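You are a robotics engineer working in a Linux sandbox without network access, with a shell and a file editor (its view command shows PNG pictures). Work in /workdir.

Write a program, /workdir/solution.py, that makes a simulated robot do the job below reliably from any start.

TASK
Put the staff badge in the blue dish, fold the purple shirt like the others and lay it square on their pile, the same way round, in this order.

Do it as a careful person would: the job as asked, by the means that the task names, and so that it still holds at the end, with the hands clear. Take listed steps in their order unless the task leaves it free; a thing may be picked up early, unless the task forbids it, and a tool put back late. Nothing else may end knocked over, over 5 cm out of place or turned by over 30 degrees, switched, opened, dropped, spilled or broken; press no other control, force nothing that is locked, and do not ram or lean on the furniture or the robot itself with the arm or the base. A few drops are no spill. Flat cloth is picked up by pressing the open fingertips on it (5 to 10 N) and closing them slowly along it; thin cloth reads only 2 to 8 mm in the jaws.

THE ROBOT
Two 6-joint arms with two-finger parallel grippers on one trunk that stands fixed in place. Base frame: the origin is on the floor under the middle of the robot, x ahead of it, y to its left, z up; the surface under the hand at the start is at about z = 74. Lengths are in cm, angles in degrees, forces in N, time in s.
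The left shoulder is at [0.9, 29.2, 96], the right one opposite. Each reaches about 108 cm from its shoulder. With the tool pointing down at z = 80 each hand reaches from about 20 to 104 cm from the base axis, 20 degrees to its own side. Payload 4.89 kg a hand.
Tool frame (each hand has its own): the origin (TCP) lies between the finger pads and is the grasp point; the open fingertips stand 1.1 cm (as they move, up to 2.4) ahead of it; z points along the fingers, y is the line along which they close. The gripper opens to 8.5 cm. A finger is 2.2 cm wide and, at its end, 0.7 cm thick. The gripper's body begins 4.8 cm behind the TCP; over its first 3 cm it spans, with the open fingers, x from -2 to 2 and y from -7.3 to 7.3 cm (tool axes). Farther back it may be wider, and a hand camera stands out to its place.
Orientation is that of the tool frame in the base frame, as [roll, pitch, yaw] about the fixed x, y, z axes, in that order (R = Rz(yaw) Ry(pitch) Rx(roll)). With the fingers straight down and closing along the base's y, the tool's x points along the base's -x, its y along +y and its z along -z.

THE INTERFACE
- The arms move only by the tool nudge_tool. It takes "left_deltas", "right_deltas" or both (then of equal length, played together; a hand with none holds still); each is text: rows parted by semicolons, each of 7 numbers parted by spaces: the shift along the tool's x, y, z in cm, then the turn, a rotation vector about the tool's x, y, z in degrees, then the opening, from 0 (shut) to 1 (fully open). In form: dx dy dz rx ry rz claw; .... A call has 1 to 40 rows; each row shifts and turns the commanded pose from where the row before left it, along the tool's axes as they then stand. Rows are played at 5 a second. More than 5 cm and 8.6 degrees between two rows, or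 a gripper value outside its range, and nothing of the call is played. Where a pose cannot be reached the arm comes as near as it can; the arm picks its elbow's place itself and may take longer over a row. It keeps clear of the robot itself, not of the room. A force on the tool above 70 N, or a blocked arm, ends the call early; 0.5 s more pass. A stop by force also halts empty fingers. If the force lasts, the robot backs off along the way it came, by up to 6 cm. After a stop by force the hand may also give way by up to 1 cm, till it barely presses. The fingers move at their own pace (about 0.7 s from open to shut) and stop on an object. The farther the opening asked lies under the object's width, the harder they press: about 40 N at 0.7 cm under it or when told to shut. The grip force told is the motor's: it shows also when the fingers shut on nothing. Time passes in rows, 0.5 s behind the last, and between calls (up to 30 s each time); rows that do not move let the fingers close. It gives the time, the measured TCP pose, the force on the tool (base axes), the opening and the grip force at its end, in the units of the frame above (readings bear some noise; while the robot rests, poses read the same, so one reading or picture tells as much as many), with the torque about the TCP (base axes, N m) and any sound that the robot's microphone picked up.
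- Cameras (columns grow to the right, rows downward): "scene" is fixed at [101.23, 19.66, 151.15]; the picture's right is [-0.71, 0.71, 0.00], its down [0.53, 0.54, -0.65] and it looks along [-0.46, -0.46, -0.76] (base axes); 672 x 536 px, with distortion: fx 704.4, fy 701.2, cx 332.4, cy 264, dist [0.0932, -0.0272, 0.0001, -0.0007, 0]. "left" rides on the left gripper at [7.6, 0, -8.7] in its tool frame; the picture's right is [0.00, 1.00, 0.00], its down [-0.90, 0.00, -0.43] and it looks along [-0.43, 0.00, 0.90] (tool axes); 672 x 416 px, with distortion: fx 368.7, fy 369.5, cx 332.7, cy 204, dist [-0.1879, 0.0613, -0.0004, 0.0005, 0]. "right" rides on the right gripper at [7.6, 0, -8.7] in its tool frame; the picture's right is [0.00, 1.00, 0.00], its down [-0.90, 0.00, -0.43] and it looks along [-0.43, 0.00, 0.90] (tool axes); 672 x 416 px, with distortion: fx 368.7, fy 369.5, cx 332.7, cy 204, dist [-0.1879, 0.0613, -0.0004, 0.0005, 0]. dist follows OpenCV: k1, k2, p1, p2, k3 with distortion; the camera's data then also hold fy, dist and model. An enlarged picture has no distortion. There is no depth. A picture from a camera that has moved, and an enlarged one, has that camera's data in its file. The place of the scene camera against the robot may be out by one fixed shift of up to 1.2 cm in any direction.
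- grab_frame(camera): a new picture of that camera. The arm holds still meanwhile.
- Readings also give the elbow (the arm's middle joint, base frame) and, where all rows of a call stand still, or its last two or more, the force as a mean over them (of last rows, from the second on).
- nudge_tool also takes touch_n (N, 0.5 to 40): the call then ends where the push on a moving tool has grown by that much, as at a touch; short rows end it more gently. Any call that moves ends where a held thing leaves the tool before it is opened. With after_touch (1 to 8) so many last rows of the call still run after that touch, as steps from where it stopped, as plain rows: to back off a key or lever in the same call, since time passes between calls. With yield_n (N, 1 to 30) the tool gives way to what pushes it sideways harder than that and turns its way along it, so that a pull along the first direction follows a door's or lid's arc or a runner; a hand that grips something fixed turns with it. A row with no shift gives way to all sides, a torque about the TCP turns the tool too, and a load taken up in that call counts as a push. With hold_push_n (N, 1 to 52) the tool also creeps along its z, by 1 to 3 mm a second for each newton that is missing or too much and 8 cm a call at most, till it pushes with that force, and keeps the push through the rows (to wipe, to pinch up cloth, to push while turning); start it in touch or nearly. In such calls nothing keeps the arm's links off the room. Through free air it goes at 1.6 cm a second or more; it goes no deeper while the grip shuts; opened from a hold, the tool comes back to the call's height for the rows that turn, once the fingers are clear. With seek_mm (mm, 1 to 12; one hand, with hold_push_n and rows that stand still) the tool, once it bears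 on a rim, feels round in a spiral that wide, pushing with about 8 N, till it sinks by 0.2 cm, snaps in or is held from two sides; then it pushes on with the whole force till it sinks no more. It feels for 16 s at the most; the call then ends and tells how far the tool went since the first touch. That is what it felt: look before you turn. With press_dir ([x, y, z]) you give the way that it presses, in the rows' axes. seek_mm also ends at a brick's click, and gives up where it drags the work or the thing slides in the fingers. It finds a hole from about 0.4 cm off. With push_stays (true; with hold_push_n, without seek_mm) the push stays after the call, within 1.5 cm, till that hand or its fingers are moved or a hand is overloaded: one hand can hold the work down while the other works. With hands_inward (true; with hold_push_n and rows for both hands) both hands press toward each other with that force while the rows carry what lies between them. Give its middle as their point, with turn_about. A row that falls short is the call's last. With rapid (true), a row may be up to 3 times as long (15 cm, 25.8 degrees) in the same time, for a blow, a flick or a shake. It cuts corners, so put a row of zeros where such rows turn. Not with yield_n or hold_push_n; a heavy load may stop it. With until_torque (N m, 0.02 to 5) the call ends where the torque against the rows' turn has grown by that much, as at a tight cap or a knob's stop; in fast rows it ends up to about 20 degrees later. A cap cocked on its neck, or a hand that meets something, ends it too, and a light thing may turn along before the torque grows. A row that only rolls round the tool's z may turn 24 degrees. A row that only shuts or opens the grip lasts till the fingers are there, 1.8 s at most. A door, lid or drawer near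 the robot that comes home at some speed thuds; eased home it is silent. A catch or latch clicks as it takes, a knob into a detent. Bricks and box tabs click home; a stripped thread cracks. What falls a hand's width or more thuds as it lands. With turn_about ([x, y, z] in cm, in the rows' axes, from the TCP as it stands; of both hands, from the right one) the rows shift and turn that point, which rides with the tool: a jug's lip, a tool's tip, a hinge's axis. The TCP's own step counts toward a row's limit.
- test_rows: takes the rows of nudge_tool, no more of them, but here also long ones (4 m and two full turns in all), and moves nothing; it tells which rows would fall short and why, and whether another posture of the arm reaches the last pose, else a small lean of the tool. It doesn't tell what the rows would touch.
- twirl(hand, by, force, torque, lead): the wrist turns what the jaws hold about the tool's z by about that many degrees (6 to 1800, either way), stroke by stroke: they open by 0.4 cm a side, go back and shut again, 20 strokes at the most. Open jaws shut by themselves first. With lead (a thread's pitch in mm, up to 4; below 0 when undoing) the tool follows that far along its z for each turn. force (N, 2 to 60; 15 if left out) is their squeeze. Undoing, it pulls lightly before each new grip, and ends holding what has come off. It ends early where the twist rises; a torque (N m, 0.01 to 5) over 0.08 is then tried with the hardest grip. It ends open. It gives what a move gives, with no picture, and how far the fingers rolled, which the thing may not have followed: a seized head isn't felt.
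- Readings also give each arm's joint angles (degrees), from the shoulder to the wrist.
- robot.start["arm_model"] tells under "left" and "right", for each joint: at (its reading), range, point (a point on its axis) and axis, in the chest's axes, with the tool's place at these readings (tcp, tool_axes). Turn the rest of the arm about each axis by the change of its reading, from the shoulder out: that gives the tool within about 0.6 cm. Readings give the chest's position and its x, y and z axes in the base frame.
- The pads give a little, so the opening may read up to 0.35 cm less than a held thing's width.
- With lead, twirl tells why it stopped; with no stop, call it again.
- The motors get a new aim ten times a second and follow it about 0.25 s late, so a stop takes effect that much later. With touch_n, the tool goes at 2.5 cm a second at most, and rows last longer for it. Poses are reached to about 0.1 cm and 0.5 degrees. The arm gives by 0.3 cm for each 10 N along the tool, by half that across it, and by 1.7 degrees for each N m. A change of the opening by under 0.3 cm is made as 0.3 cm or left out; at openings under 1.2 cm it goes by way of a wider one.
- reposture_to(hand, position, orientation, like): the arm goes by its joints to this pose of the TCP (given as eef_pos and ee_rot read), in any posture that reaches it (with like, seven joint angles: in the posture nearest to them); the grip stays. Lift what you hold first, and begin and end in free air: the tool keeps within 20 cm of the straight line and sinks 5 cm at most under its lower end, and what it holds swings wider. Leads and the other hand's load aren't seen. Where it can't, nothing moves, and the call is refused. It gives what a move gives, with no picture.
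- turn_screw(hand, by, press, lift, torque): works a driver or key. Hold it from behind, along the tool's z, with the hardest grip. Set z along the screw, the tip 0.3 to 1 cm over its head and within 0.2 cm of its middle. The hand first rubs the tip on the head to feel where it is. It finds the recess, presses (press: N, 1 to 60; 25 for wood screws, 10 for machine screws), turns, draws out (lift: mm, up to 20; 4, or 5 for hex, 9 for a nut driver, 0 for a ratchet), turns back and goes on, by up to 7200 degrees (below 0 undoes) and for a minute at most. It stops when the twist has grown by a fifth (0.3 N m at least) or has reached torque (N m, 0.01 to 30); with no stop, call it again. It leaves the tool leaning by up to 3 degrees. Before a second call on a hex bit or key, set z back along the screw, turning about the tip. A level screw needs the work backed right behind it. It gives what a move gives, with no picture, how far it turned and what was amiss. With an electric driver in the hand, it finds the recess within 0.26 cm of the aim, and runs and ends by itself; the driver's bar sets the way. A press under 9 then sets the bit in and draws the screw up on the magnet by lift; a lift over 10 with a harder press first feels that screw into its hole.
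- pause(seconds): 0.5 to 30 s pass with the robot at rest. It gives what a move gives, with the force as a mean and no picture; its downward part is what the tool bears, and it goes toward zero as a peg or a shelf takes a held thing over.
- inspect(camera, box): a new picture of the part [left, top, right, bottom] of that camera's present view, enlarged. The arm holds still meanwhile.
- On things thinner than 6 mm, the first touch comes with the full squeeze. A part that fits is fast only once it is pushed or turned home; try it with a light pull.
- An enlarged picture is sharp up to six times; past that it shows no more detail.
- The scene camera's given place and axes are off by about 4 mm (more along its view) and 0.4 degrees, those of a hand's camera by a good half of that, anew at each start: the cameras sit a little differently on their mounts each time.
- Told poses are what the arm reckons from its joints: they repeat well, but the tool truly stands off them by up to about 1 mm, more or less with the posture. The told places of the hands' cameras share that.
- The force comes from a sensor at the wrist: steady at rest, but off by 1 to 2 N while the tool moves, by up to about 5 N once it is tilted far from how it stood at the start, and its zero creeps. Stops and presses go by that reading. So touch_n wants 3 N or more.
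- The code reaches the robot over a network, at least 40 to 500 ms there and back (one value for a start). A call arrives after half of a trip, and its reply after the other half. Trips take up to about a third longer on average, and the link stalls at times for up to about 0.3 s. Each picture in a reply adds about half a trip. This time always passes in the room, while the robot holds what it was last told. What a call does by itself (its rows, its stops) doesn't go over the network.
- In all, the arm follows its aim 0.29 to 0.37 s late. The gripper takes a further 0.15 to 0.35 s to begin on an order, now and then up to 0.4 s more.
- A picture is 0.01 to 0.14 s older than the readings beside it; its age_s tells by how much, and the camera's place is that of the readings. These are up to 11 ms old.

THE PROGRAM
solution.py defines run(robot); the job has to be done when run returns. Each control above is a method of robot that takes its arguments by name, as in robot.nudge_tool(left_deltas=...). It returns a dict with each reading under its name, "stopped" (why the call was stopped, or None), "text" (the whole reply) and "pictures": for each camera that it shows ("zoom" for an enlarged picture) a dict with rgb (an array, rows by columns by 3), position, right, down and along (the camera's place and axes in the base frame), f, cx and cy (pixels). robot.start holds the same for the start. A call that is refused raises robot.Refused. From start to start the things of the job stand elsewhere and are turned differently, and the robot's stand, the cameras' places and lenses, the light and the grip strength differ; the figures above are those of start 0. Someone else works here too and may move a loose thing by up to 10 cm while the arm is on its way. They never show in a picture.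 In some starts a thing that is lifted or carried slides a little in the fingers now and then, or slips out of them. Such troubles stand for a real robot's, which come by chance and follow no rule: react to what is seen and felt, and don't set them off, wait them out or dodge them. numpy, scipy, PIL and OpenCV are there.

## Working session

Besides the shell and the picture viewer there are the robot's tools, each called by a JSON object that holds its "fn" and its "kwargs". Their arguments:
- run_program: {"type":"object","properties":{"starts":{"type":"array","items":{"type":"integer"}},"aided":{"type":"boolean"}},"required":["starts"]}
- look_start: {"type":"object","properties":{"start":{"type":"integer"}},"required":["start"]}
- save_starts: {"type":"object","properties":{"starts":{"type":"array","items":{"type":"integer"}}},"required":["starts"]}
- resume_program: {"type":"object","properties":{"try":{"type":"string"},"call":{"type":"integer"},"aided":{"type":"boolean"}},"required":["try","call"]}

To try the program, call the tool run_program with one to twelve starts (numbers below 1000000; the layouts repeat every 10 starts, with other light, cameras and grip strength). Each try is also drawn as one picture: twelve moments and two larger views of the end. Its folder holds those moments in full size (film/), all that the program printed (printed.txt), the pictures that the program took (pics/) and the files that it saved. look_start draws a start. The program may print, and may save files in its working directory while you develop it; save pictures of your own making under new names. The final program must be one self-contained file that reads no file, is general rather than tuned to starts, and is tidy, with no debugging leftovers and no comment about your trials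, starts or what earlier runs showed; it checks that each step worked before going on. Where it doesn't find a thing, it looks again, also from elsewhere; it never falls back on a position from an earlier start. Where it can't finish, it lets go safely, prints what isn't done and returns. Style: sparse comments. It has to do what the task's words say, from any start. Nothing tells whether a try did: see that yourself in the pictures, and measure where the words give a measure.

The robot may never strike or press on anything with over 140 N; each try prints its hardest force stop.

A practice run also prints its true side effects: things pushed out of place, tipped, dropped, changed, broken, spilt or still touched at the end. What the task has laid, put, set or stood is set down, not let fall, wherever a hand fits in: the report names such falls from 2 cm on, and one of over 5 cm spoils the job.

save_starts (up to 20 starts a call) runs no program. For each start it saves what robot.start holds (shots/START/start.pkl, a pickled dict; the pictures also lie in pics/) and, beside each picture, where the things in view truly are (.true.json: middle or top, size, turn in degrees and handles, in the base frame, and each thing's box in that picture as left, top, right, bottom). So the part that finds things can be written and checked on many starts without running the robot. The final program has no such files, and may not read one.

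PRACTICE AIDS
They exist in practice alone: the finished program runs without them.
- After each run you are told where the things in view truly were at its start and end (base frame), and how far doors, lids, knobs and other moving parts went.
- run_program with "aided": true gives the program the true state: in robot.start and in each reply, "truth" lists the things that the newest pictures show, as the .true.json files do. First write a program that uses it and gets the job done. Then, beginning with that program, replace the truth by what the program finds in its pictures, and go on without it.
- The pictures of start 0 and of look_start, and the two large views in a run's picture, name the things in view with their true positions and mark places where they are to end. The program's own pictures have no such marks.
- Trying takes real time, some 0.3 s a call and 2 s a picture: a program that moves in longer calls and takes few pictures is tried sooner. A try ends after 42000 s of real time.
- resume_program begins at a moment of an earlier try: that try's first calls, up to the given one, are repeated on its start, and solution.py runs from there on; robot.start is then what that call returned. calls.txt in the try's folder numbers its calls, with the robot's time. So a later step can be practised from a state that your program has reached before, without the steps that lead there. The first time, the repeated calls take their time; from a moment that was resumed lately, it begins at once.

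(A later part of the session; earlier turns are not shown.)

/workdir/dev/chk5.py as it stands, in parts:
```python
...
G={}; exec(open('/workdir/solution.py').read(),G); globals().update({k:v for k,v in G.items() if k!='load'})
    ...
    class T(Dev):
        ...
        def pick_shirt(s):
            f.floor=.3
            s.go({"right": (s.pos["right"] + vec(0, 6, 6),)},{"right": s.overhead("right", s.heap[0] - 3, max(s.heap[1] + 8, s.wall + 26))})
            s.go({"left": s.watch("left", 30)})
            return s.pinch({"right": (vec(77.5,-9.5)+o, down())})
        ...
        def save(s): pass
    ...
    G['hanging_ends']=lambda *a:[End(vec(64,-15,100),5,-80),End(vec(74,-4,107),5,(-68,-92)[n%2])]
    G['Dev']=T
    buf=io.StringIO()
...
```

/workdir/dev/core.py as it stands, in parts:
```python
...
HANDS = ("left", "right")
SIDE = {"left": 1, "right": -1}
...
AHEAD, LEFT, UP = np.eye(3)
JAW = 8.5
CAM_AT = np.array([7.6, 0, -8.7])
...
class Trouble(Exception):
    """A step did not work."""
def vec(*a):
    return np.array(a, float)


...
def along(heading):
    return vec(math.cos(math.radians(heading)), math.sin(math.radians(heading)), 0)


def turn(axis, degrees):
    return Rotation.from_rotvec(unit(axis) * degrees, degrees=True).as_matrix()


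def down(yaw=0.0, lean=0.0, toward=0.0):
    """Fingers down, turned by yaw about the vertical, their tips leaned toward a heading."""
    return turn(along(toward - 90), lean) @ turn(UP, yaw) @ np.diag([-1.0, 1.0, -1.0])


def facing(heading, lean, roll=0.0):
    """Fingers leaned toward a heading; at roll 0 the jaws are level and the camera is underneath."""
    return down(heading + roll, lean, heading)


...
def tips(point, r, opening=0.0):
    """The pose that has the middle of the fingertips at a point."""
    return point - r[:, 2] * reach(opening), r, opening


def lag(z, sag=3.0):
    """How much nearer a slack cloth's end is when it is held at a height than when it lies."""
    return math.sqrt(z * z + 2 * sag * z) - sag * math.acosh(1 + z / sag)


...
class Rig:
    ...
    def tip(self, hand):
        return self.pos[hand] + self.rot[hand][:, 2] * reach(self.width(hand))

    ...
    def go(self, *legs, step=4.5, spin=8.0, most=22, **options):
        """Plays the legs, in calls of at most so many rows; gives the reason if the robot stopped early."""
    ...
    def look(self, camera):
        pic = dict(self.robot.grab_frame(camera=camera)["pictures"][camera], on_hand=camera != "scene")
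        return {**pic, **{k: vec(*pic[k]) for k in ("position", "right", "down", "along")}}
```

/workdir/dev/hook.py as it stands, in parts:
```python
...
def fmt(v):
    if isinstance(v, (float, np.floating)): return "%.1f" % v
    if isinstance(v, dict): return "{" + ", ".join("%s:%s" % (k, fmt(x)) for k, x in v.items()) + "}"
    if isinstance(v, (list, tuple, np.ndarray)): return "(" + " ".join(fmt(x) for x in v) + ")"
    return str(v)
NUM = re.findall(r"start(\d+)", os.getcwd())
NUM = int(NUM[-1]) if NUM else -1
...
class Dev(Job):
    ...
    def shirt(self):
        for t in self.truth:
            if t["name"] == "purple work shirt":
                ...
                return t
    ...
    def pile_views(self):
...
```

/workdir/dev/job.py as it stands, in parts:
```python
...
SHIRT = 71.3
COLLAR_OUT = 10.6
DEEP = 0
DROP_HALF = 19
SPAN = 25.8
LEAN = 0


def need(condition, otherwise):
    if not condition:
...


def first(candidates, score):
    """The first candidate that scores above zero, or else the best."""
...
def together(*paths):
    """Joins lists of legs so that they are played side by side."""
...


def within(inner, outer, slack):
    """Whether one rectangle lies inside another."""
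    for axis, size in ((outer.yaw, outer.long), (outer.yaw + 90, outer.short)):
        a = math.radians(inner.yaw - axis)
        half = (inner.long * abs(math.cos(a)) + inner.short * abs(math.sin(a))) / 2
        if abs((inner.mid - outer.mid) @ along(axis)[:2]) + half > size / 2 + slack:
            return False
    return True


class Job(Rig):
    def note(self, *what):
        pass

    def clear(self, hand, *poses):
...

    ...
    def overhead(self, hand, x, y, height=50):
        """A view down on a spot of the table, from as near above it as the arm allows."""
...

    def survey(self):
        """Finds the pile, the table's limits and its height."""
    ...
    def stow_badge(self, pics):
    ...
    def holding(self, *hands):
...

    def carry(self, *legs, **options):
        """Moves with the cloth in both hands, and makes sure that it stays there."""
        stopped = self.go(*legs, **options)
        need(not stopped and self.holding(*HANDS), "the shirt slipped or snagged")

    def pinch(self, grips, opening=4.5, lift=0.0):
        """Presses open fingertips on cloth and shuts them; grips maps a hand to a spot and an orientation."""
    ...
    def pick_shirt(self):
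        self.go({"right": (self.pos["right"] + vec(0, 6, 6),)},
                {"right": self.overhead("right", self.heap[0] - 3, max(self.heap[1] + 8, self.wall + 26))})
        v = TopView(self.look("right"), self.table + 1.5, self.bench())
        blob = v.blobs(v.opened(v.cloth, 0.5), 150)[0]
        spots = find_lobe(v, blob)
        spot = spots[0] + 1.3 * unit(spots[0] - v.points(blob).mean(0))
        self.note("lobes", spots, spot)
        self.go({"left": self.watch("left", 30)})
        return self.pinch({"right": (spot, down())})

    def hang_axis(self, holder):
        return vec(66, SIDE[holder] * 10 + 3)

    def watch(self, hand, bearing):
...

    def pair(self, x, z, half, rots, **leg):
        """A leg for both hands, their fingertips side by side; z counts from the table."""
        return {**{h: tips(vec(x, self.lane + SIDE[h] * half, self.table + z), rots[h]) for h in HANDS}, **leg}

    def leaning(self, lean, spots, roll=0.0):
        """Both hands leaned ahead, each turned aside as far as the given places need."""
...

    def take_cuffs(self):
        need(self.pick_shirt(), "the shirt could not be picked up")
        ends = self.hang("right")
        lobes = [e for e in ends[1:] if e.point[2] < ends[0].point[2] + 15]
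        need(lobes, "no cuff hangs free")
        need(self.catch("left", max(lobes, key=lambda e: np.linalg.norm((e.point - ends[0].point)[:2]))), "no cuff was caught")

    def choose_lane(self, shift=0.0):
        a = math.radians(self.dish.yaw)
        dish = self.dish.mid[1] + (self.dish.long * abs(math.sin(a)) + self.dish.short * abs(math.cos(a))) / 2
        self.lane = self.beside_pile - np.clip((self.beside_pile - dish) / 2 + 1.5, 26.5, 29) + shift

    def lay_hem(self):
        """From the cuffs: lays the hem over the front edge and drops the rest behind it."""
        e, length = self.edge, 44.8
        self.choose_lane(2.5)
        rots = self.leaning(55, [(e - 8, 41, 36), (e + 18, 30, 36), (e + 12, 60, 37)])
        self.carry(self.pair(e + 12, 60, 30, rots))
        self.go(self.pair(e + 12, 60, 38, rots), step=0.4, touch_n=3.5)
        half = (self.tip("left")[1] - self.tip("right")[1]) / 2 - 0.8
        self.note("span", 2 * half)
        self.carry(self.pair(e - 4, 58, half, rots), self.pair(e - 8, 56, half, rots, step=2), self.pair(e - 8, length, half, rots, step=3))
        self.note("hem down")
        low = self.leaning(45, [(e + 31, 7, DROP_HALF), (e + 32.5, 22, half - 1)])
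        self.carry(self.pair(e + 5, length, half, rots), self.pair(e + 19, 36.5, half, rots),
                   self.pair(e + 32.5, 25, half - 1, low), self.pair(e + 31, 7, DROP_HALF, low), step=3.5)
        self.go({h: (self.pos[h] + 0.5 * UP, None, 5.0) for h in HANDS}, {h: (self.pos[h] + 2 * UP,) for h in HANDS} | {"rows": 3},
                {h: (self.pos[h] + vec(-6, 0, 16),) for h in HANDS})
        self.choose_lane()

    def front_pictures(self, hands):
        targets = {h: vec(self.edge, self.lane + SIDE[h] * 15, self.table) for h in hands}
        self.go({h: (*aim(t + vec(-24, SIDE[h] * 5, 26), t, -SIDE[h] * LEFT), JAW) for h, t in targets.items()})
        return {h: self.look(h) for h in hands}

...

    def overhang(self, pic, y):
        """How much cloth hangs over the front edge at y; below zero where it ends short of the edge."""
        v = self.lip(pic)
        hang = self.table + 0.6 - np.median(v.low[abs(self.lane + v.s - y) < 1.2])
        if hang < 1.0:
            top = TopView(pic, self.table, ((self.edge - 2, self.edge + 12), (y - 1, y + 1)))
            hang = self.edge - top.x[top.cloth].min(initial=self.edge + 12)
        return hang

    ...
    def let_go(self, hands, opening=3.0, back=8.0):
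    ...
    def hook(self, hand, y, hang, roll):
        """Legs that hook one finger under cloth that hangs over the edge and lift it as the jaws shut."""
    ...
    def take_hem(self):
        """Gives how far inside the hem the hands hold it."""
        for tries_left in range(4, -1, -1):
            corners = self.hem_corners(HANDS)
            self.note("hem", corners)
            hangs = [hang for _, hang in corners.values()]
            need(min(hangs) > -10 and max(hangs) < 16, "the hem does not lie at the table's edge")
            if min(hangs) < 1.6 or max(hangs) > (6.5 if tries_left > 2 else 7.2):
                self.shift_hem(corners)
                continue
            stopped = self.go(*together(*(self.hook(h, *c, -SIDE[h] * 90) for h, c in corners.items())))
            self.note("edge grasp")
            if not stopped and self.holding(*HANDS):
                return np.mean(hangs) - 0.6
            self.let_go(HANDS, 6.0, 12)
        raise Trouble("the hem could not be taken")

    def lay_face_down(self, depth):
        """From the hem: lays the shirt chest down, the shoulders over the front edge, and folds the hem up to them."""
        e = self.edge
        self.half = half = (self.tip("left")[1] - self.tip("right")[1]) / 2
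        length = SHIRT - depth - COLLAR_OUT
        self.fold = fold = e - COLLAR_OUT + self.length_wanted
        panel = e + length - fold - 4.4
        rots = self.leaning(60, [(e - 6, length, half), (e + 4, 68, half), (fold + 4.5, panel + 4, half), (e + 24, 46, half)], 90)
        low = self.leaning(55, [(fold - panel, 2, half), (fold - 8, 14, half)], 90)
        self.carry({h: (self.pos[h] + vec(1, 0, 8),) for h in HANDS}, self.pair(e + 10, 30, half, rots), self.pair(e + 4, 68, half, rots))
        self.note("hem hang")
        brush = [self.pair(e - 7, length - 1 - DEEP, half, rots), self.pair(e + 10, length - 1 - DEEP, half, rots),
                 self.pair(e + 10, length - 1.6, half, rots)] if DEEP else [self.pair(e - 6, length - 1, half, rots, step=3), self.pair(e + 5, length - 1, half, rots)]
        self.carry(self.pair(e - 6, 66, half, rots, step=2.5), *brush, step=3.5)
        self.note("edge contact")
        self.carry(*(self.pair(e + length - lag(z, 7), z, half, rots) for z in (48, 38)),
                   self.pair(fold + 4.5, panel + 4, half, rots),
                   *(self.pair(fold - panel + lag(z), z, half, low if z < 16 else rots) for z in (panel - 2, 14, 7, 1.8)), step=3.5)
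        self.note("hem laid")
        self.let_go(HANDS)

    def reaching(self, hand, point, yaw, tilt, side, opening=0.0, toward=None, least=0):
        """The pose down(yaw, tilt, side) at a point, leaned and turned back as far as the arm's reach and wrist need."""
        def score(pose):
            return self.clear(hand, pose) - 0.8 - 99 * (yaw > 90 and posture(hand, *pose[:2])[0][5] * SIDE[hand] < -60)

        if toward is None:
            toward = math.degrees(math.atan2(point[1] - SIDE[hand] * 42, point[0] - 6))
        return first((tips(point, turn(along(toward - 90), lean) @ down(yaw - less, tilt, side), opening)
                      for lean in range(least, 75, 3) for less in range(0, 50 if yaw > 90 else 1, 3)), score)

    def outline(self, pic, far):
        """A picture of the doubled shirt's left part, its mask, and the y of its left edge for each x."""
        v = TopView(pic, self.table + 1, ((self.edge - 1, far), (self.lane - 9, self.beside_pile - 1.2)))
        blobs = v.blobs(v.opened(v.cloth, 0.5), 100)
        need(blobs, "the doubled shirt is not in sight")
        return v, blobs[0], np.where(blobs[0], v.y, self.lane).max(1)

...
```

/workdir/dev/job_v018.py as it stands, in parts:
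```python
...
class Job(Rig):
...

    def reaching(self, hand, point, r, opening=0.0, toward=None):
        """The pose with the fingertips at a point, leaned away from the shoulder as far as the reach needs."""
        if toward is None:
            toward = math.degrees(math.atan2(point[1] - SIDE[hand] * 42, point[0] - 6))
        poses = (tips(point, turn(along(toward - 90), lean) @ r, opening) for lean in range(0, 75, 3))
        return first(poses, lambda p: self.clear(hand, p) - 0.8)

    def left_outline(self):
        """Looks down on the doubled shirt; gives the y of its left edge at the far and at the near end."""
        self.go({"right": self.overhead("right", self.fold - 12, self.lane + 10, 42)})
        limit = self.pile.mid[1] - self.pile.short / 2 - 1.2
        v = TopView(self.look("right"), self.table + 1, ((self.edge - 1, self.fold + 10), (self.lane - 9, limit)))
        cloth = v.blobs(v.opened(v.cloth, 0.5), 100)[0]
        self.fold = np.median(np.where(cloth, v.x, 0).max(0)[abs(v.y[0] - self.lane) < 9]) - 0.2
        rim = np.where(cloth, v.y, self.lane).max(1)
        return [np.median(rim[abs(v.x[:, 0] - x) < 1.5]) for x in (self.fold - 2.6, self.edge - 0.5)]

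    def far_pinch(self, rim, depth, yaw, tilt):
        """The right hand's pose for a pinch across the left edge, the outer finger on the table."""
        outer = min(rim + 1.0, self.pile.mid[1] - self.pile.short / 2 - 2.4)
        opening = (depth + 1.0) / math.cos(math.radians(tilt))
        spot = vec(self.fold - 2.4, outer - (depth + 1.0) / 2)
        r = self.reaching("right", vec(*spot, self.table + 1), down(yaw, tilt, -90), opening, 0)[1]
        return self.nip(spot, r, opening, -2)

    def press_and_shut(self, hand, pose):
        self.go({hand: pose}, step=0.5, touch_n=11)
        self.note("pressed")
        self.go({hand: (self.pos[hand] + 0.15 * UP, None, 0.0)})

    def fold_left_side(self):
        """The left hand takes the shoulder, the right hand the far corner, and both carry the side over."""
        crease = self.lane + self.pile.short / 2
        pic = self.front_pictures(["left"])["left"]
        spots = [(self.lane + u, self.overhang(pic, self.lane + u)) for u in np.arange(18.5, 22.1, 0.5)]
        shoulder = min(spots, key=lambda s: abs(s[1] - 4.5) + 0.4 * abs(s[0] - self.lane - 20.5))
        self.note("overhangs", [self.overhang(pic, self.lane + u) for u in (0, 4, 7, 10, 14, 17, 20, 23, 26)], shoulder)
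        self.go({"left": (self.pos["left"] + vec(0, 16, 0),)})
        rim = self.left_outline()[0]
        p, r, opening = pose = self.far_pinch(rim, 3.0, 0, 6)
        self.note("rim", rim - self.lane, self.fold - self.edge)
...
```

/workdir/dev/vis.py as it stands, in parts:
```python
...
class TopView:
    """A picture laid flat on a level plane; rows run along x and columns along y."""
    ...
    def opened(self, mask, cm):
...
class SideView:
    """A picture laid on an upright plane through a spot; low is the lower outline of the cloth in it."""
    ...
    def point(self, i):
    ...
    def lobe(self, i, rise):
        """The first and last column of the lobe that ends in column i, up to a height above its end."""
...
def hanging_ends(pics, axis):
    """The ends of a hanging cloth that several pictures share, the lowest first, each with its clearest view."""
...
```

```bash
cd /workdir/dev; cat fake.py; python3 - <<'E'
s=open('job.py').read()
a=s.index('    def reaching(')
s=s[:a]+'''    def reaching(self, hand, point, r, opening=0.0, toward=None):
        """The fingertips at a point, leaned from orientation r as far as the arm's reach needs."""
        if toward is None:
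            toward = math.degrees(math.atan2(point[1] - SIDE[hand] * 42, point[0] - 6))
        return first((tips(point, turn(along(toward - 90), lean) @ r, opening) for lean in range(0, 60, 3)),
                     lambda pose: self.clear(hand, pose) - 0.8)

    def flat_shirt(self, pic, origin, heading):
        """The points of the shirt on the table, as distances from an origin along a heading and to its left."""
        v = TopView(pic, self.table + 1.2, ((self.edge - 1, self.edge + 48), (self.lane - 30, self.beside_pile - 1.2)))
        blobs = v.blobs(v.opened(v.cloth, 0.5), 300)
        need(blobs, "the shirt is not in sight")
        points = v.points(blobs[0]) - origin[:2]
        return points @ along(heading)[:2], points @ along(heading + 90)[:2]

    def rim_pinch(self, hand, rim, inward, depth, yaw, tilt, toward=None):
        """The pose for a pinch across the cloth's rim, the outer fingertip pressing on the table."""
        opening = (depth + 1.0) / math.cos(math.radians(tilt))
        spot = vec(*rim[:2], self.table) + (depth - 1.0) / 2 * along(inward)
        r = self.reaching(hand, spot + UP, down(yaw, tilt, inward), opening, toward)[1]
        return tips(spot + UP * (1.1 * abs(r[2, 0]) + opening / 2 * abs(r[2, 1]) - 0.2), r, opening)

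    def press_and_shut(self, poses):
        for h, pose in poses.items():
            self.go({h: pose}, step=0.5, touch_n=12)
        self.note("pressed")
        self.go({h: (self.pos[h] + 0.15 * UP, None, 0.0) for h in poses})

    def take_side(self):
        """The left hand hooks the left shoulder, the right hand pinches the corner behind it."""
        pic = self.front_pictures(["left"])["left"]
        spots = [(self.lane + u, self.overhang(pic, self.lane + u)) for u in np.arange(19, 22.1, 0.5)]
        shoulder = min(spots, key=lambda s: abs(s[1] - 4.5) + 0.4 * abs(s[0] - self.lane - 21))
        self.note("overhangs", [self.overhang(pic, self.lane + u) for u in (0, 4, 7, 10, 14, 17, 20, 23, 26)], shoulder)
        self.go({"left": (self.pos["left"] + vec(0, 16, 0),)})
        self.go({"right": self.overhead("right", self.fold - 14, self.lane + 10, 42)})
        s, t = self.flat_shirt(self.look("right"), vec(self.fold, self.lane), 0)
        fold = np.median([s[abs(t - u) < 1].max(initial=-99) for u in range(-8, 9, 2)]) - 0.2
        need(abs(fold) < 4, "the cross fold is out of place")
        rim = np.median([t[abs(s - fold + d) < 0.3].max(initial=0) for d in (1.5, 2, 2.6, 3.2, 4)])
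        need(18 < rim < 29, "the doubled shirt does not lie straight")
        corner = vec(self.fold + fold - 2.4, min(self.lane + rim, self.beside_pile - 3.4))
        p, r, opening = pose = self.rim_pinch("right", corner, -90, 3.0, 0, 6, 0)
        self.note("rim", rim, self.fold + fold - self.edge)
        self.go(*together([{"right": (p + 12 * UP, r, opening)}, {"right": (p + 3 * UP,)}], self.hook("left", *shoulder, 90)))
        self.press_and_shut({"right": pose})
        self.note("corner")
        need(self.holding(*HANDS), "the side could not be taken")
        return {"left": shoulder[0] - self.lane - 1.0, "right": corner[1] - 3.0 - self.lane - 0.4}

    def fold_on_table(self, grips):
        """Lifts the shirt by its side and drapes it chest up, the other side folded under; gives the crease's middle."""
        span = np.linalg.norm((self.tip("left") - self.tip("right"))[:2]) - 0.4
        start, held = (self.tip("left") + self.tip("right")) / 2, dict(self.rot)
        grip = np.mean(list(grips.values()))
        crease = vec(self.edge + NEAR, self.beside_pile - 9.5, self.table) - span / 2 * along(SLANT)
        inward = along(SLANT + 90)
        body = grip + self.width_wanted / 2 + CREASE
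        end = crease + (body - 2.4) * inward

        def both(mid, heading, roll=90):
            spots = {h: mid + SIDE[h] * span / 2 * along(heading) + UP * (grips[h] - grip) * roll / 90 for h in HANDS}
            return {"left": tips(spots["left"], turn(UP, heading - 180) @ held["left"] @ turn(UP, roll)),
                    "right": self.reaching("right", spots["right"], down(heading - 180))}

        path = [end - u * inward + z * UP for u, z in drape(body, grip + BODY / 2)]
        rise = vec(*start[:2], self.table + 40) + vec(-2, -14, 0)
        self.carry({"left": (self.pos["left"] + vec(0, -1, 5), held["left"] @ turn(UP, 30)), "right": (self.pos["right"] + vec(0, -1, 5),)},
                   both(start + vec(0, -7, 20), 180, 75), both(rise, 165), both(path[0], SLANT), {"rows": 2}, step=4, most=11)
        self.note("side hang")
        self.carry(*(both(p, SLANT) for p in path[1:-1]), step=3, most=11)
        self.note("side laid")
        self.let_go(HANDS, 3.5, 11)
        return crease

    def take_crease(self, mid):
        """Pinches both ends of the crease that lies about a point."""
        outward = along(SLANT - 90)
        self.go({"left": (self.pos["left"] + vec(0, 0, 16),), "right": (self.pos["right"] + vec(4, -8, 16),)},
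                {"left": self.overhead("left", self.edge, self.beside_pile + 22, 42),
                 "right": self.overhead("right", mid[0], mid[1] + 2, 44)})
        s, t = self.flat_shirt(self.look("right"), mid, SLANT)

        def rim(at):
            return np.median([t[abs(s - at - d) < 0.3].min(initial=99) for d in (-1, -0.5, 0, 0.5, 1)])

        fold = np.median([s[abs(t - rim(-6) - d) < 0.4].min(initial=99) for d in range(3, 9)])
        spots = {"right": fold + 2.4, "left": fold + 2.4 + SPAN}
        self.note("laid", fold, [rim(fold + d) for d in (2.4, 8, 14, 20, 26, 30, 33)], [s[abs(t - rim(10) - d) < 0.5].max(initial=0) - fold for d in (1, 3, 5, 7, 9, 14, 21)])
        need(all(abs(rim(at)) < 7 for at in spots.values()), "the side fold is out of place")
        poses = {h: self.rim_pinch(h, mid + at * along(SLANT) - rim(at) * outward, SLANT + 90, DEPTH, SLANT, TILT)
                 for h, at in spots.items()}
        self.go({h: (p + 14 * UP, r, w) for h, (p, r, w) in poses.items()}, {h: (p + 4 * UP,) for h, (p, _, _) in poses.items()})
        self.press_and_shut(poses)
        self.note("crease")
        need(self.holding(*HANDS), "the crease could not be taken")

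    def fold_on_pile(self):
        """Swings the shirt round by its crease and drapes it on the pile, which makes the second side fold."""
        pile, width = self.pile, self.width_wanted
        span = np.linalg.norm((self.tip("left") - self.tip("right"))[:2]) - 0.5
        start, inward = (self.tip("left") + self.tip("right")) / 2, along(pile.yaw + 90)
        end = vec(*pile.mid, self.pile_top) + (span / 2 + 2.6 - pile.long / 2) * along(pile.yaw) - (width / 2 - 3.0) * inward

        def both(mid, heading, *tilts):
            return {h: self.reaching(h, mid + SIDE[h] * span / 2 * along(heading), down(heading, tilt, heading + 90))
                    for h, tilt in zip(HANDS, tilts)}

        path = [end + u * inward + z * UP for u, z in drape(width - 1.6, (width + BODY) / 2 - 3.4)]
        back = along(SLANT + 90)
        rise = start + 14 * back + 36 * UP
        self.carry({h: (self.pos[h] + 2 * back + 6 * UP,) for h in HANDS}, both(start + 8 * back + 20 * UP, SLANT, 0, 0),
                   both(rise, SLANT - 10, 0, 5), step=3.5, most=9)
        self.note("lifted")
        top = vec(*rise[:2], path[0][2])
        self.carry(*(both(top + (path[0] - top) * f ** 2, SLANT + f * (pile.yaw - SLANT), -10 * f, 35 * f) for f in (0.3, 0.55, 0.8, 1)),
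                   {"rows": 2}, step=4, most=9)
        self.note("swung")
        self.carry(*(both(p, pile.yaw, *tilts) for p, tilts in zip(path[1:], TILTS)), step=2.5, most=9)
        self.note("draped")
        p, out = dict(self.pos), {h: -self.rot[h][:, 2] for h in HANDS}
        self.go({h: (p[h] + 0.6 * UP, None, 2.6) for h in HANDS}, {"rows": 2},
                {**{h: (p[h] + 0.6 * UP + out[h] - inward,) for h in HANDS}, "rows": 3},
                {**{h: (p[h] + 2.5 * out[h] - 4 * inward,) for h in HANDS}, "rows": 3}, most=9)
        self.go({h: (p[h] + 3 * out[h] - 7 * inward + 10 * UP,) for h in HANDS})
'''
s=s.replace('''DEEP = 0
DROP_HALF = 19
SPAN = 25.8
LEAN = 0
''','''BODY = 47.6
SLANT = 120
NEAR = 18
CREASE = 2.1
SPAN = 25.3
DEPTH = 4.2
TILT = 8
TILTS = [(-10, 40), (-10, 45), (-5, 45), (5, 45), (15, 50), (25, 55), (30, 55)]
''')
s=s.replace('''def within(''','''def drape(body, side):
    """The way of a held edge, as distances from its end and heights, that folds a hanging cloth under at body."""
    landing = 2 * body - side - 4
    return [(landing - 8, side + 15), (landing, side + 1), (body + 3, body + 3), (body - 2, body - 2.5),
            (16, 15.5), (9, 8.5), (4, 4.5), (0, 2.3)]


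def within(''')
a=s.index('    def take_cuffs('); b=s.index('    def choose_lane(')
s=s[:a]+s[b:]
a=s.index('    def lay_hem('); b=s.index('    def front_pictures(')
s=s[:a]+'''    def lower_hem(self):
        """Spreads the cuffs and lowers the shirt in front of the table; tells whether its hem hangs there."""
        e = self.edge
        rots = self.leaning(55, [(e - 8, 41, 36), (e + 18, 30, 36), (e + 12, 60, 37)])
        if self.go(self.pair(e + 12, 60, 30, rots), most=14) or not self.holding(*HANDS):
            return False
        self.go(self.pair(e + 12, 60, 38, rots), step=0.4, touch_n=3.5)
        half = self.half_span() - 0.8
        self.note("span", 2 * half)
        self.carry(self.pair(e - 4, 58, half, rots), self.pair(e - 8, 56, half, rots, step=2), self.pair(e - 8, CUFF_TO_HEM, half, rots, step=3))
        v = SideView(self.look("scene"), vec(e - 8, self.lane), 0, (self.table + 3, self.table + 7))
        self.note("hem down", v.cloth[abs(v.s) < 14].mean())
        if v.cloth[abs(v.s) < 14].mean() > 0.7 and not self.force_retry():
            return True
        self.carry(self.pair(e - 8, 58, half, rots))
        return False

    def force_retry(self):
        return False

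    def take_cuffs(self):
        """Hangs the shirt from one cuff and catches the other, until it hangs open from both."""
        need(any(self.pick_shirt() for _ in range(3)), "the shirt could not be picked up")
        self.go({"right": (self.pos["right"] + vec(-5, 0, 35), facing(20, 30)), "left": self.watch(80)}, most=14)
        for twist in (0, -20, 20, 0):
            ends = self.hang(twist)
            lobes = [e for e in ends[1:] if e.point[2] < ends[0].point[2] + 15]
            if not lobes:
                continue
            if self.catch(max(lobes, key=lambda e: np.linalg.norm((e.point - ends[0].point)[:2]))):
                caught = {h: (self.pos[h], self.rot[h]) for h in HANDS}
                if self.lower_hem():
                    return
                self.go(caught, most=14)
            self.let_go(["left"], JAW, 14)
        raise Trouble("the shirt could not be spread by its cuffs")

    def lay_hem(self):
        """From the cuffs: lays the hem over the front edge and drops the rest behind it."""
        e, half, rots = self.edge, self.half_span(), dict(self.rot)
        low = self.leaning(45, [(e + 31, 7, 19), (e + 32.5, 22, half - 1)])
        self.carry(self.pair(e + 5, CUFF_TO_HEM, half, rots), self.pair(e + 19, 36.5, half, rots),
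                   self.pair(e + 32.5, 25, half - 1, low), self.pair(e + 31, 7, 19, low), step=3.5)
        self.go({h: (self.pos[h] + 0.5 * UP, None, 5.0) for h in HANDS}, {h: (self.pos[h] + 2 * UP,) for h in HANDS} | {"rows": 3},
                {h: (self.pos[h] + vec(-6, 0, 16),) for h in HANDS})

'''+s[b:]
a=s.index('    def hang_axis('); b=s.index('    def pair(')
s=s[:a]+'''    def watch(self, bearing):
        """The left hand's view of the hanging shirt."""
        r = facing(-bearing, 60)
        return vec(*HANG_AXIS, self.table + 43) - 38 * along(-bearing) - r @ CAM_AT, r, JAW

    def hang(self, twist):
        """Lifts the shirt clear and gives the ends that hang lowest."""
        top = tips(vec(*HANG_AXIS, self.table + 96), facing(20 + twist, 90))
        stopped = self.go({"right": top, "left": self.watch(104)}, {"rows": 3}, most=14)
        need(not stopped and self.holding("right"), "the shirt slipped or snagged")
        pics = [self.look("left")]
        for bearing in (82, 60):
            self.go({"left": self.watch(bearing)})
            pics.append(self.look("left"))
        ends = hanging_ends(pics, HANG_AXIS)
        self.note("tips", ends)
        return ends

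    def catch(self, end):
        """Takes a hanging end in the air, one finger going between it and the rest."""
        r, across = facing(end.heading, 60), along(end.heading + 90)
        p = end.point + 3.6 * UP + 0.7 * along(end.heading)
        self.go({"left": (p - 11 * r[:, 2] - 8 * along(end.heading), r, JAW)}, {"left": (p - 11 * r[:, 2] - 2 * along(end.heading),)})
        v = SideView(self.look("left"), end.point, end.heading)
        i = min(v.ends(), key=lambda k: np.linalg.norm(v.point(k) - end.point), default=None)
        if i is not None and np.linalg.norm(v.point(i) - end.point) < 4:
            sides = np.clip(v.s[v.lobe(i, 3.0)], v.s[i] - 3.2, v.s[i] + 3.2)
            out = np.sign((end.point[:2] - HANG_AXIS) @ across[:2])
            p = p + across * out * max(sides.mean() * out, (sides * out).min() + JAW / 2 - 0.9)
            self.note("catch", v.point(i), sides, p)
        self.go({"left": (p - 7 * r[:, 2],)}, {"left": (p,)}, step=3)
        self.go({"left": (p + 0.4 * r[:, 2], None, 0.0)}, {"rows": 4})
        return self.holding("left")

    def half_span(self):
        return (self.tip("left")[1] - self.tip("right")[1]) / 2

'''+s[b:]
s=s.replace('''    def pair(self, x, z, half, rots, **leg):
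        """A leg for both hands, their fingertips side by side; z counts from the table."""
        return {**{h: tips(vec(x, self.lane + SIDE[h] * half, self.table + z), rots[h]) for h in HANDS}, **leg}''',
'''    def pair(self, x, z, half, rots, drop=0.0, **leg):
        """A leg for both hands, their fingertips side by side; z counts from the table, and the left is lower by drop."""
        return {h: tips(vec(x, self.lane + SIDE[h] * half, self.table + z - SIDE[h] * drop / 2), rots[h]) for h in HANDS} | leg''')
s=s.replace('''        self.go({"left": self.watch("left", 30)})
        return self.pinch({"right": (spot, down())})''','''        self.go({"left": self.watch(30)})
        return self.pinch({"right": (spot, down())})''')
s=s.replace('''        self.go({"right": (self.pos["right"] + vec(0, 6, 6),)},
                {"right": self.overhead''','''        self.go({"right": (self.pos["right"] + vec(0, 6, 6), None, JAW)},
                {"right": self.overhead''')
s=s.replace('''    def carry(self, *legs, **options):
        """Moves with the cloth in both hands, and makes sure that it stays there."""
        stopped = self.go(*legs, **options)''','''    def carry(self, *legs, step=4.5, most=14):
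        """Moves with the cloth in both hands, and makes sure that it stays there."""
        stopped = self.go(*legs, step=step, most=most)''')
s=s.replace('''"""Gives how far inside the hem the hands hold it."""''','''"""Gives how far inside the hem each hand holds it."""''').replace("return np.mean(hangs) - 0.6","return vec(*hangs) - 0.6")
a=s.index('    def lay_face_down('); b=s.index('    def reaching(')
s=s[:a]+'''    def lay_face_down(self, depths):
        """From the hem: lays the shirt chest down, the shoulders over the front edge, and folds the hem up to them."""
        e, half, drop = self.edge, self.half_span(), 0.5 * (depths[0] - depths[1]) + 0.3
        length = SHIRT - depths.mean() - COLLAR_OUT
        self.fold = fold = e - COLLAR_OUT + self.length_wanted
        panel = e + length - fold - 4.4
        rots = self.leaning(60, [(e - 6, length, half), (e + 4, 68, half), (fold + 4.5, panel + 4, half), (e + 24, 46, half)], 90)
        low = self.leaning(55, [(fold - panel, 2, half), (fold - 8, 14, half)], 90)

        def at(x, z, **leg):
            return self.pair(x, z, half, low if z < 16 else rots, drop * (z > 2), **leg)

        self.carry({h: (self.pos[h] + vec(1, 0, 8),) for h in HANDS}, at(e + 10, 30), at(e + 4, 68))
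        self.note("hem hang")
        self.carry(at(e - 6, 66, step=2.5), at(e - 6, length - 1, step=3), at(e + 5, length - 1), step=3.5)
        self.note("edge contact")
        self.carry(*(at(e + length - lag(z, 7), z) for z in (48, 38)), at(fold + 4.5, panel + 4),
                   *(at(fold - panel + lag(z), z) for z in (panel - 2, 14, 7, 1.8)), step=3.5)
        self.note("hem laid")
        self.let_go(HANDS)

'''+s[b:]
s=s.replace("COLLAR_OUT = 10.6\n","COLLAR_OUT = 10.6\nCUFF_TO_HEM = 44.8\nHANG_AXIS = vec(66, -7)\n")
open('job.py','w').write(s)
E
cat > x1.py <<'E'


def run(robot):
    globals().update(VARIANT.get(NUM, {}))
    print("variant", VARIANT.get(NUM))
    j = Dev(robot)
    j.snap = ("hem hang", "hem laid", "corner", "side hang", "side laid", "laid", "crease", "lifted", "swung", "draped")
    try:
        j.stow_badge(j.survey())
        j.choose_lane(2.5); j.take_cuffs(); j.lay_hem()
        j.choose_lane(); j.save(); print("lane", j.lane)
        j.lay_face_down(j.take_hem())
        j.save()
        mid = j.fold_on_table(j.take_side()); print("mid", fmt(mid))
        j.take_crease(mid); j.fold_on_pile()
        j.pile_views()
    except Trouble as t:
        print("TROUBLE", t); j.look("scene"); j.shirt()
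    j.note("end")

VARIANT = {n: {} for n in range(40, 50)}
E
cat core.py vis.py job.py hook.py x1.py > ../solution.py
python3 - <<'E'
s=open('/workdir/dev/chk5.py').read()
a=s.index('        def outline('); b=s.index('        def overhang(')
s=s[:a]+'''        def flat_shirt(s,pic,origin,heading):
            if heading==0: S,T=np.meshgrid(np.arange(-26,.3,.25),np.arange(-24,24.3,.25))
            else: S,T=np.meshgrid(np.arange(-14.4,21,.25),np.arange(0,30,.25))
            return S.ravel(),T.ravel()
'''+s[b:]
s=s.replace('s.watch("left", 30)','s.watch(30)').replace("    G['Dev']=T","""    class SV(SideView):
        def __init__(s,pic,spot,heading=None,heights=(60,175)):
            SideView.__init__(s,pic,spot,heading,heights)
            if heights[1]-heights[0]<5: s.cloth[:]=True
    G['SideView']=SV
    G['Dev']=T""")
open('/workdir/dev/chk5.py','w').write(s)
E
python3 chk5.py
```

```text
"""Kinematic stand-in: checks rows, reach and time, with vision replaced by known numbers."""
import sys, pickle, json, runpy, numpy as np
from scipy.spatial.transform import Rotation
class Fake:
    class Refused(Exception): pass
    def __init__(s, n):
        s.start = pickle.load(open(f"/workdir/shots/{n}/start.pkl", "rb"))
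        s.things = {}
        for c in ("scene", "left", "right"):
            for t in json.load(open(f"/workdir/shots/{n}/pics/000_{c}.true.json"))["things"]: s.things.setdefault(t["name"], t)
        s.off = np.array(s.things['purple work shirt']['centre'][:2]) - (84.8, -19.8)
        s.st = dict(s.start); s.t = 0; s.floor = 0.3
    def nudge_tool(s, **kw):
        st = dict(s.st); n = 0; st["stopped"] = None
        for h in ("left", "right"):
            if h + "_deltas" in kw:
                p = np.array(st[h + "_eef_pos"]); r = Rotation.from_euler("xyz", st[h + "_ee_rot"], degrees=True).as_matrix()
                rows = kw[h + "_deltas"].split(";"); n = len(rows); assert n <= 40
                k = 3 if kw.get("rapid") else 1
                for row in rows:
                    v = np.array(row.split(), float)
                    assert np.linalg.norm(v[:3]) <= 5 * k and (np.linalg.norm(v[3:6]) <= 8.6 * k) and 0 <= v[6] <= 1, row
                    p = p + r @ v[:3]; r = r @ Rotation.from_rotvec(v[3:6], degrees=True).as_matrix()
                st[h + "_eef_pos"] = list(p); st[h + "_ee_rot"] = list(Rotation.from_matrix(r).as_euler("xyz", degrees=True)); st[h + "_grip_width"] = max(s.floor, v[6] * 8.5)
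        s.t += n * 0.2 + 0.9; st["t"] = s.t; s.st = st
        return st
    def grab_frame(s, camera): return s.start
    def pause(s, seconds): return s.st
40 215
    WARN #100 left row 8/9 m -0.9 (89.0 11.5 83.8) (18.9 82.8 0.0 74.4 118.1 23.1) spare -0.6 right 15.6
    WARN #101 left row 2/3 m -4.4 (89.1 8.2 94.2) (20.8 75.9 0.0 66.5 117.8 25.2) spare -4.1 right 12.5
    WARN #103 left row 0/8 m -1.8 (86.9 10.8 96.8) (18.8 73.3 0.0 65.5 114.4 22.4) spare -1.5 right 16.3
41 218
    WARN #101 left row 8/9 m -0.9 (89.0 11.5 83.8) (18.9 82.8 0.0 74.4 118.1 23.1) spare -0.6 right 15.6
    WARN #102 left row 2/3 m -4.4 (89.1 8.2 94.2) (20.8 75.9 0.0 66.6 117.8 25.2) spare -4.1 right 12.5
    WARN #104 left row 0/8 m -1.8 (86.9 10.8 96.8) (18.8 73.3 0.0 65.5 114.4 22.4) spare -1.5 right 16.3
42 215
    WARN #100 left row 8/9 m -0.7 (93.0 6.8 83.8) (20.8 84.4 0.0 90.0 118.4 25.3) spare -0.4 right 12.9
    WARN #101 left row 2/3 m -4.0 (92.9 3.6 94.2) (22.7 77.4 0.0 82.0 118.5 27.4) spare -3.7 right 9.8
    WARN #103 left row 0/8 m -2.1 (90.9 6.2 96.8) (20.8 74.7 0.0 78.9 114.6 25.1) spare -1.8 right 13.4
43 217
    WARN #83 left row 14/18 m -0.8 (80.9 -9.3 90.2) (24.0 77.0 0.0 75.2 83.0 143.7) spare -0.5 right 9.4
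    WARN #101 left row 2/3 m -3.7 (92.0 -5.8 94.1) (27.9 78.9 0.0 93.0 117.9 32.9) spare -3.4 right 3.0
    WARN #103 left row 0/8 m -2.1 (90.1 -3.4 96.7) (26.2 76.0 0.0 88.3 113.9 31.1) spare -1.8 right 6.3
44 217
    WARN #100 left row 8/9 m -1.7 (88.4 1.8 83.9) (24.6 83.3 0.0 81.0 117.2 29.4) spare -1.4 right 7.7
    WARN #101 left row 2/3 m -5.3 (88.4 -1.4 94.3) (26.3 76.4 0.0 73.3 117.1 31.4) spare -5.0 right 4.6
    WARN #103 left row 0/8 m -3.0 (86.3 1.1 96.9) (24.6 73.9 0.0 71.3 113.5 28.9) spare -2.7 right 8.2
45 217
    WARN #100 left row 8/9 m -0.9 (89.0 11.5 83.8) (18.9 82.8 0.0 74.4 118.1 23.1) spare -0.6 right 15.6
    WARN #101 left row 2/3 m -4.4 (89.1 8.2 94.2) (20.8 75.9 0.0 66.6 117.8 25.2) spare -4.1 right 12.5
    WARN #103 left row 0/8 m -1.8 (86.9 10.8 96.8) (18.8 73.3 0.0 65.5 114.4 22.4) spare -1.5 right 16.3
46 215
    WARN #33 right row 20/21 m -0.7 (70.1 -59.3 135.4) (-29.7 -0.3 86.5 140.8 82.1 -5.6) spare 22.2 right -61.2
    WARN #36 right row 8/23 m -0.9 (77.1 -58.5 111.9) (-25.0 16.0 103.5 174.4 85.9 -2.9) spare 31.0 right -61.4
    WARN #39 right row 13/14 m -0.8 (43.1 -39.8 92.2) (-11.1 -3.9 161.4 202.2 99.8 -98.2) spare 68.1 right -44.3
    WARN #48 right row 11/12 m -0.8 (43.1 -39.8 92.2) (-11.1 -3.9 161.4 202.2 99.8 -98.2) spare 68.1 right -44.3
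    WARN #60 right row 5/6 m -1.3 (51.2 -44.4 81.8) (-37.2 50.3 156.4 255.4 60.3 -113.5) spare 64.7 right -61.8
    WARN #100 left row 8/9 m -1.7 (88.4 1.8 83.9) (24.6 83.3 0.0 81.0 117.2 29.4) spare -1.4 right 7.7
    WARN #101 left row 2/3 m -5.3 (88.4 -1.4 94.3) (26.3 76.4 0.0 73.3 117.1 31.4) spare -5.0 right 4.6
    WARN #103 left row 0/8 m -3.0 (86.3 1.1 96.9) (24.6 73.9 0.0 71.3 113.5 28.9) spare -2.7 right 8.2
47 218
    WARN #101 left row 8/9 m -0.7 (93.0 6.8 83.8) (20.8 84.4 0.0 90.0 118.4 25.3) spare -0.4 right 12.9
    WARN #102 left row 2/3 m -3.9 (92.9 3.6 94.2) (22.7 77.4 0.0 82.0 118.5 27.4) spare -3.6 right 9.8
    WARN #104 left row 0/8 m -2.0 (90.9 6.2 96.8) (20.8 74.7 0.0 78.9 114.6 25.1) spare -1.7 right 13.4
48 217
    WARN #33 right row 20/21 m -0.7 (70.1 -59.3 135.4) (-29.7 -0.3 86.5 140.8 82.1 -5.6) spare 22.2 right -61.2
    WARN #36 right row 8/23 m -0.9 (77.1 -58.5 111.9) (-25.0 16.0 103.5 174.4 85.9 -2.9) spare 31.0 right -61.4
    WARN #39 right row 13/14 m -0.8 (43.1 -39.8 92.2) (-11.1 -3.9 161.4 202.2 99.8 -98.2) spare 68.1 right -44.3
    WARN #48 right row 11/12 m -0.8 (43.1 -39.8 92.2) (-11.1 -3.9 161.4 202.2 99.8 -98.2) spare 68.1 right -44.3
    WARN #60 right row 5/6 m -1.3 (51.2 -44.4 81.8) (-37.2 50.3 156.4 255.4 60.3 -113.5) spare 64.7 right -61.8
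    WARN #100 left row 8/9 m -1.7 (88.4 1.8 83.9) (24.6 83.3 0.0 81.0 117.2 29.4) spare -1.4 right 7.7
    WARN #101 left row 2/3 m -5.3 (88.4 -1.4 94.3) (26.3 76.4 0.0 73.3 117.1 31.4) spare -5.0 right 4.6
    WARN #103 left row 0/8 m -3.0 (86.3 1.1 96.9) (24.6 73.9 0.0 71.3 113.5 28.9) spare -2.7 right 8.2
49 219
    WARN #101 left row 8/9 m -1.7 (88.4 1.8 83.9) (24.6 83.3 0.0 81.0 117.2 29.4) spare -1.4 right 7.7
    WARN #102 left row 2/3 m -5.3 (88.4 -1.4 94.3) (26.3 76.4 0.0 73.3 117.1 31.4) spare -5.0 right 4.6
    WARN #104 left row 0/8 m -3.0 (86.3 1.1 96.9) (24.6 73.9 0.0 71.3 113.5 28.9) spare -2.7 right 8.2
```

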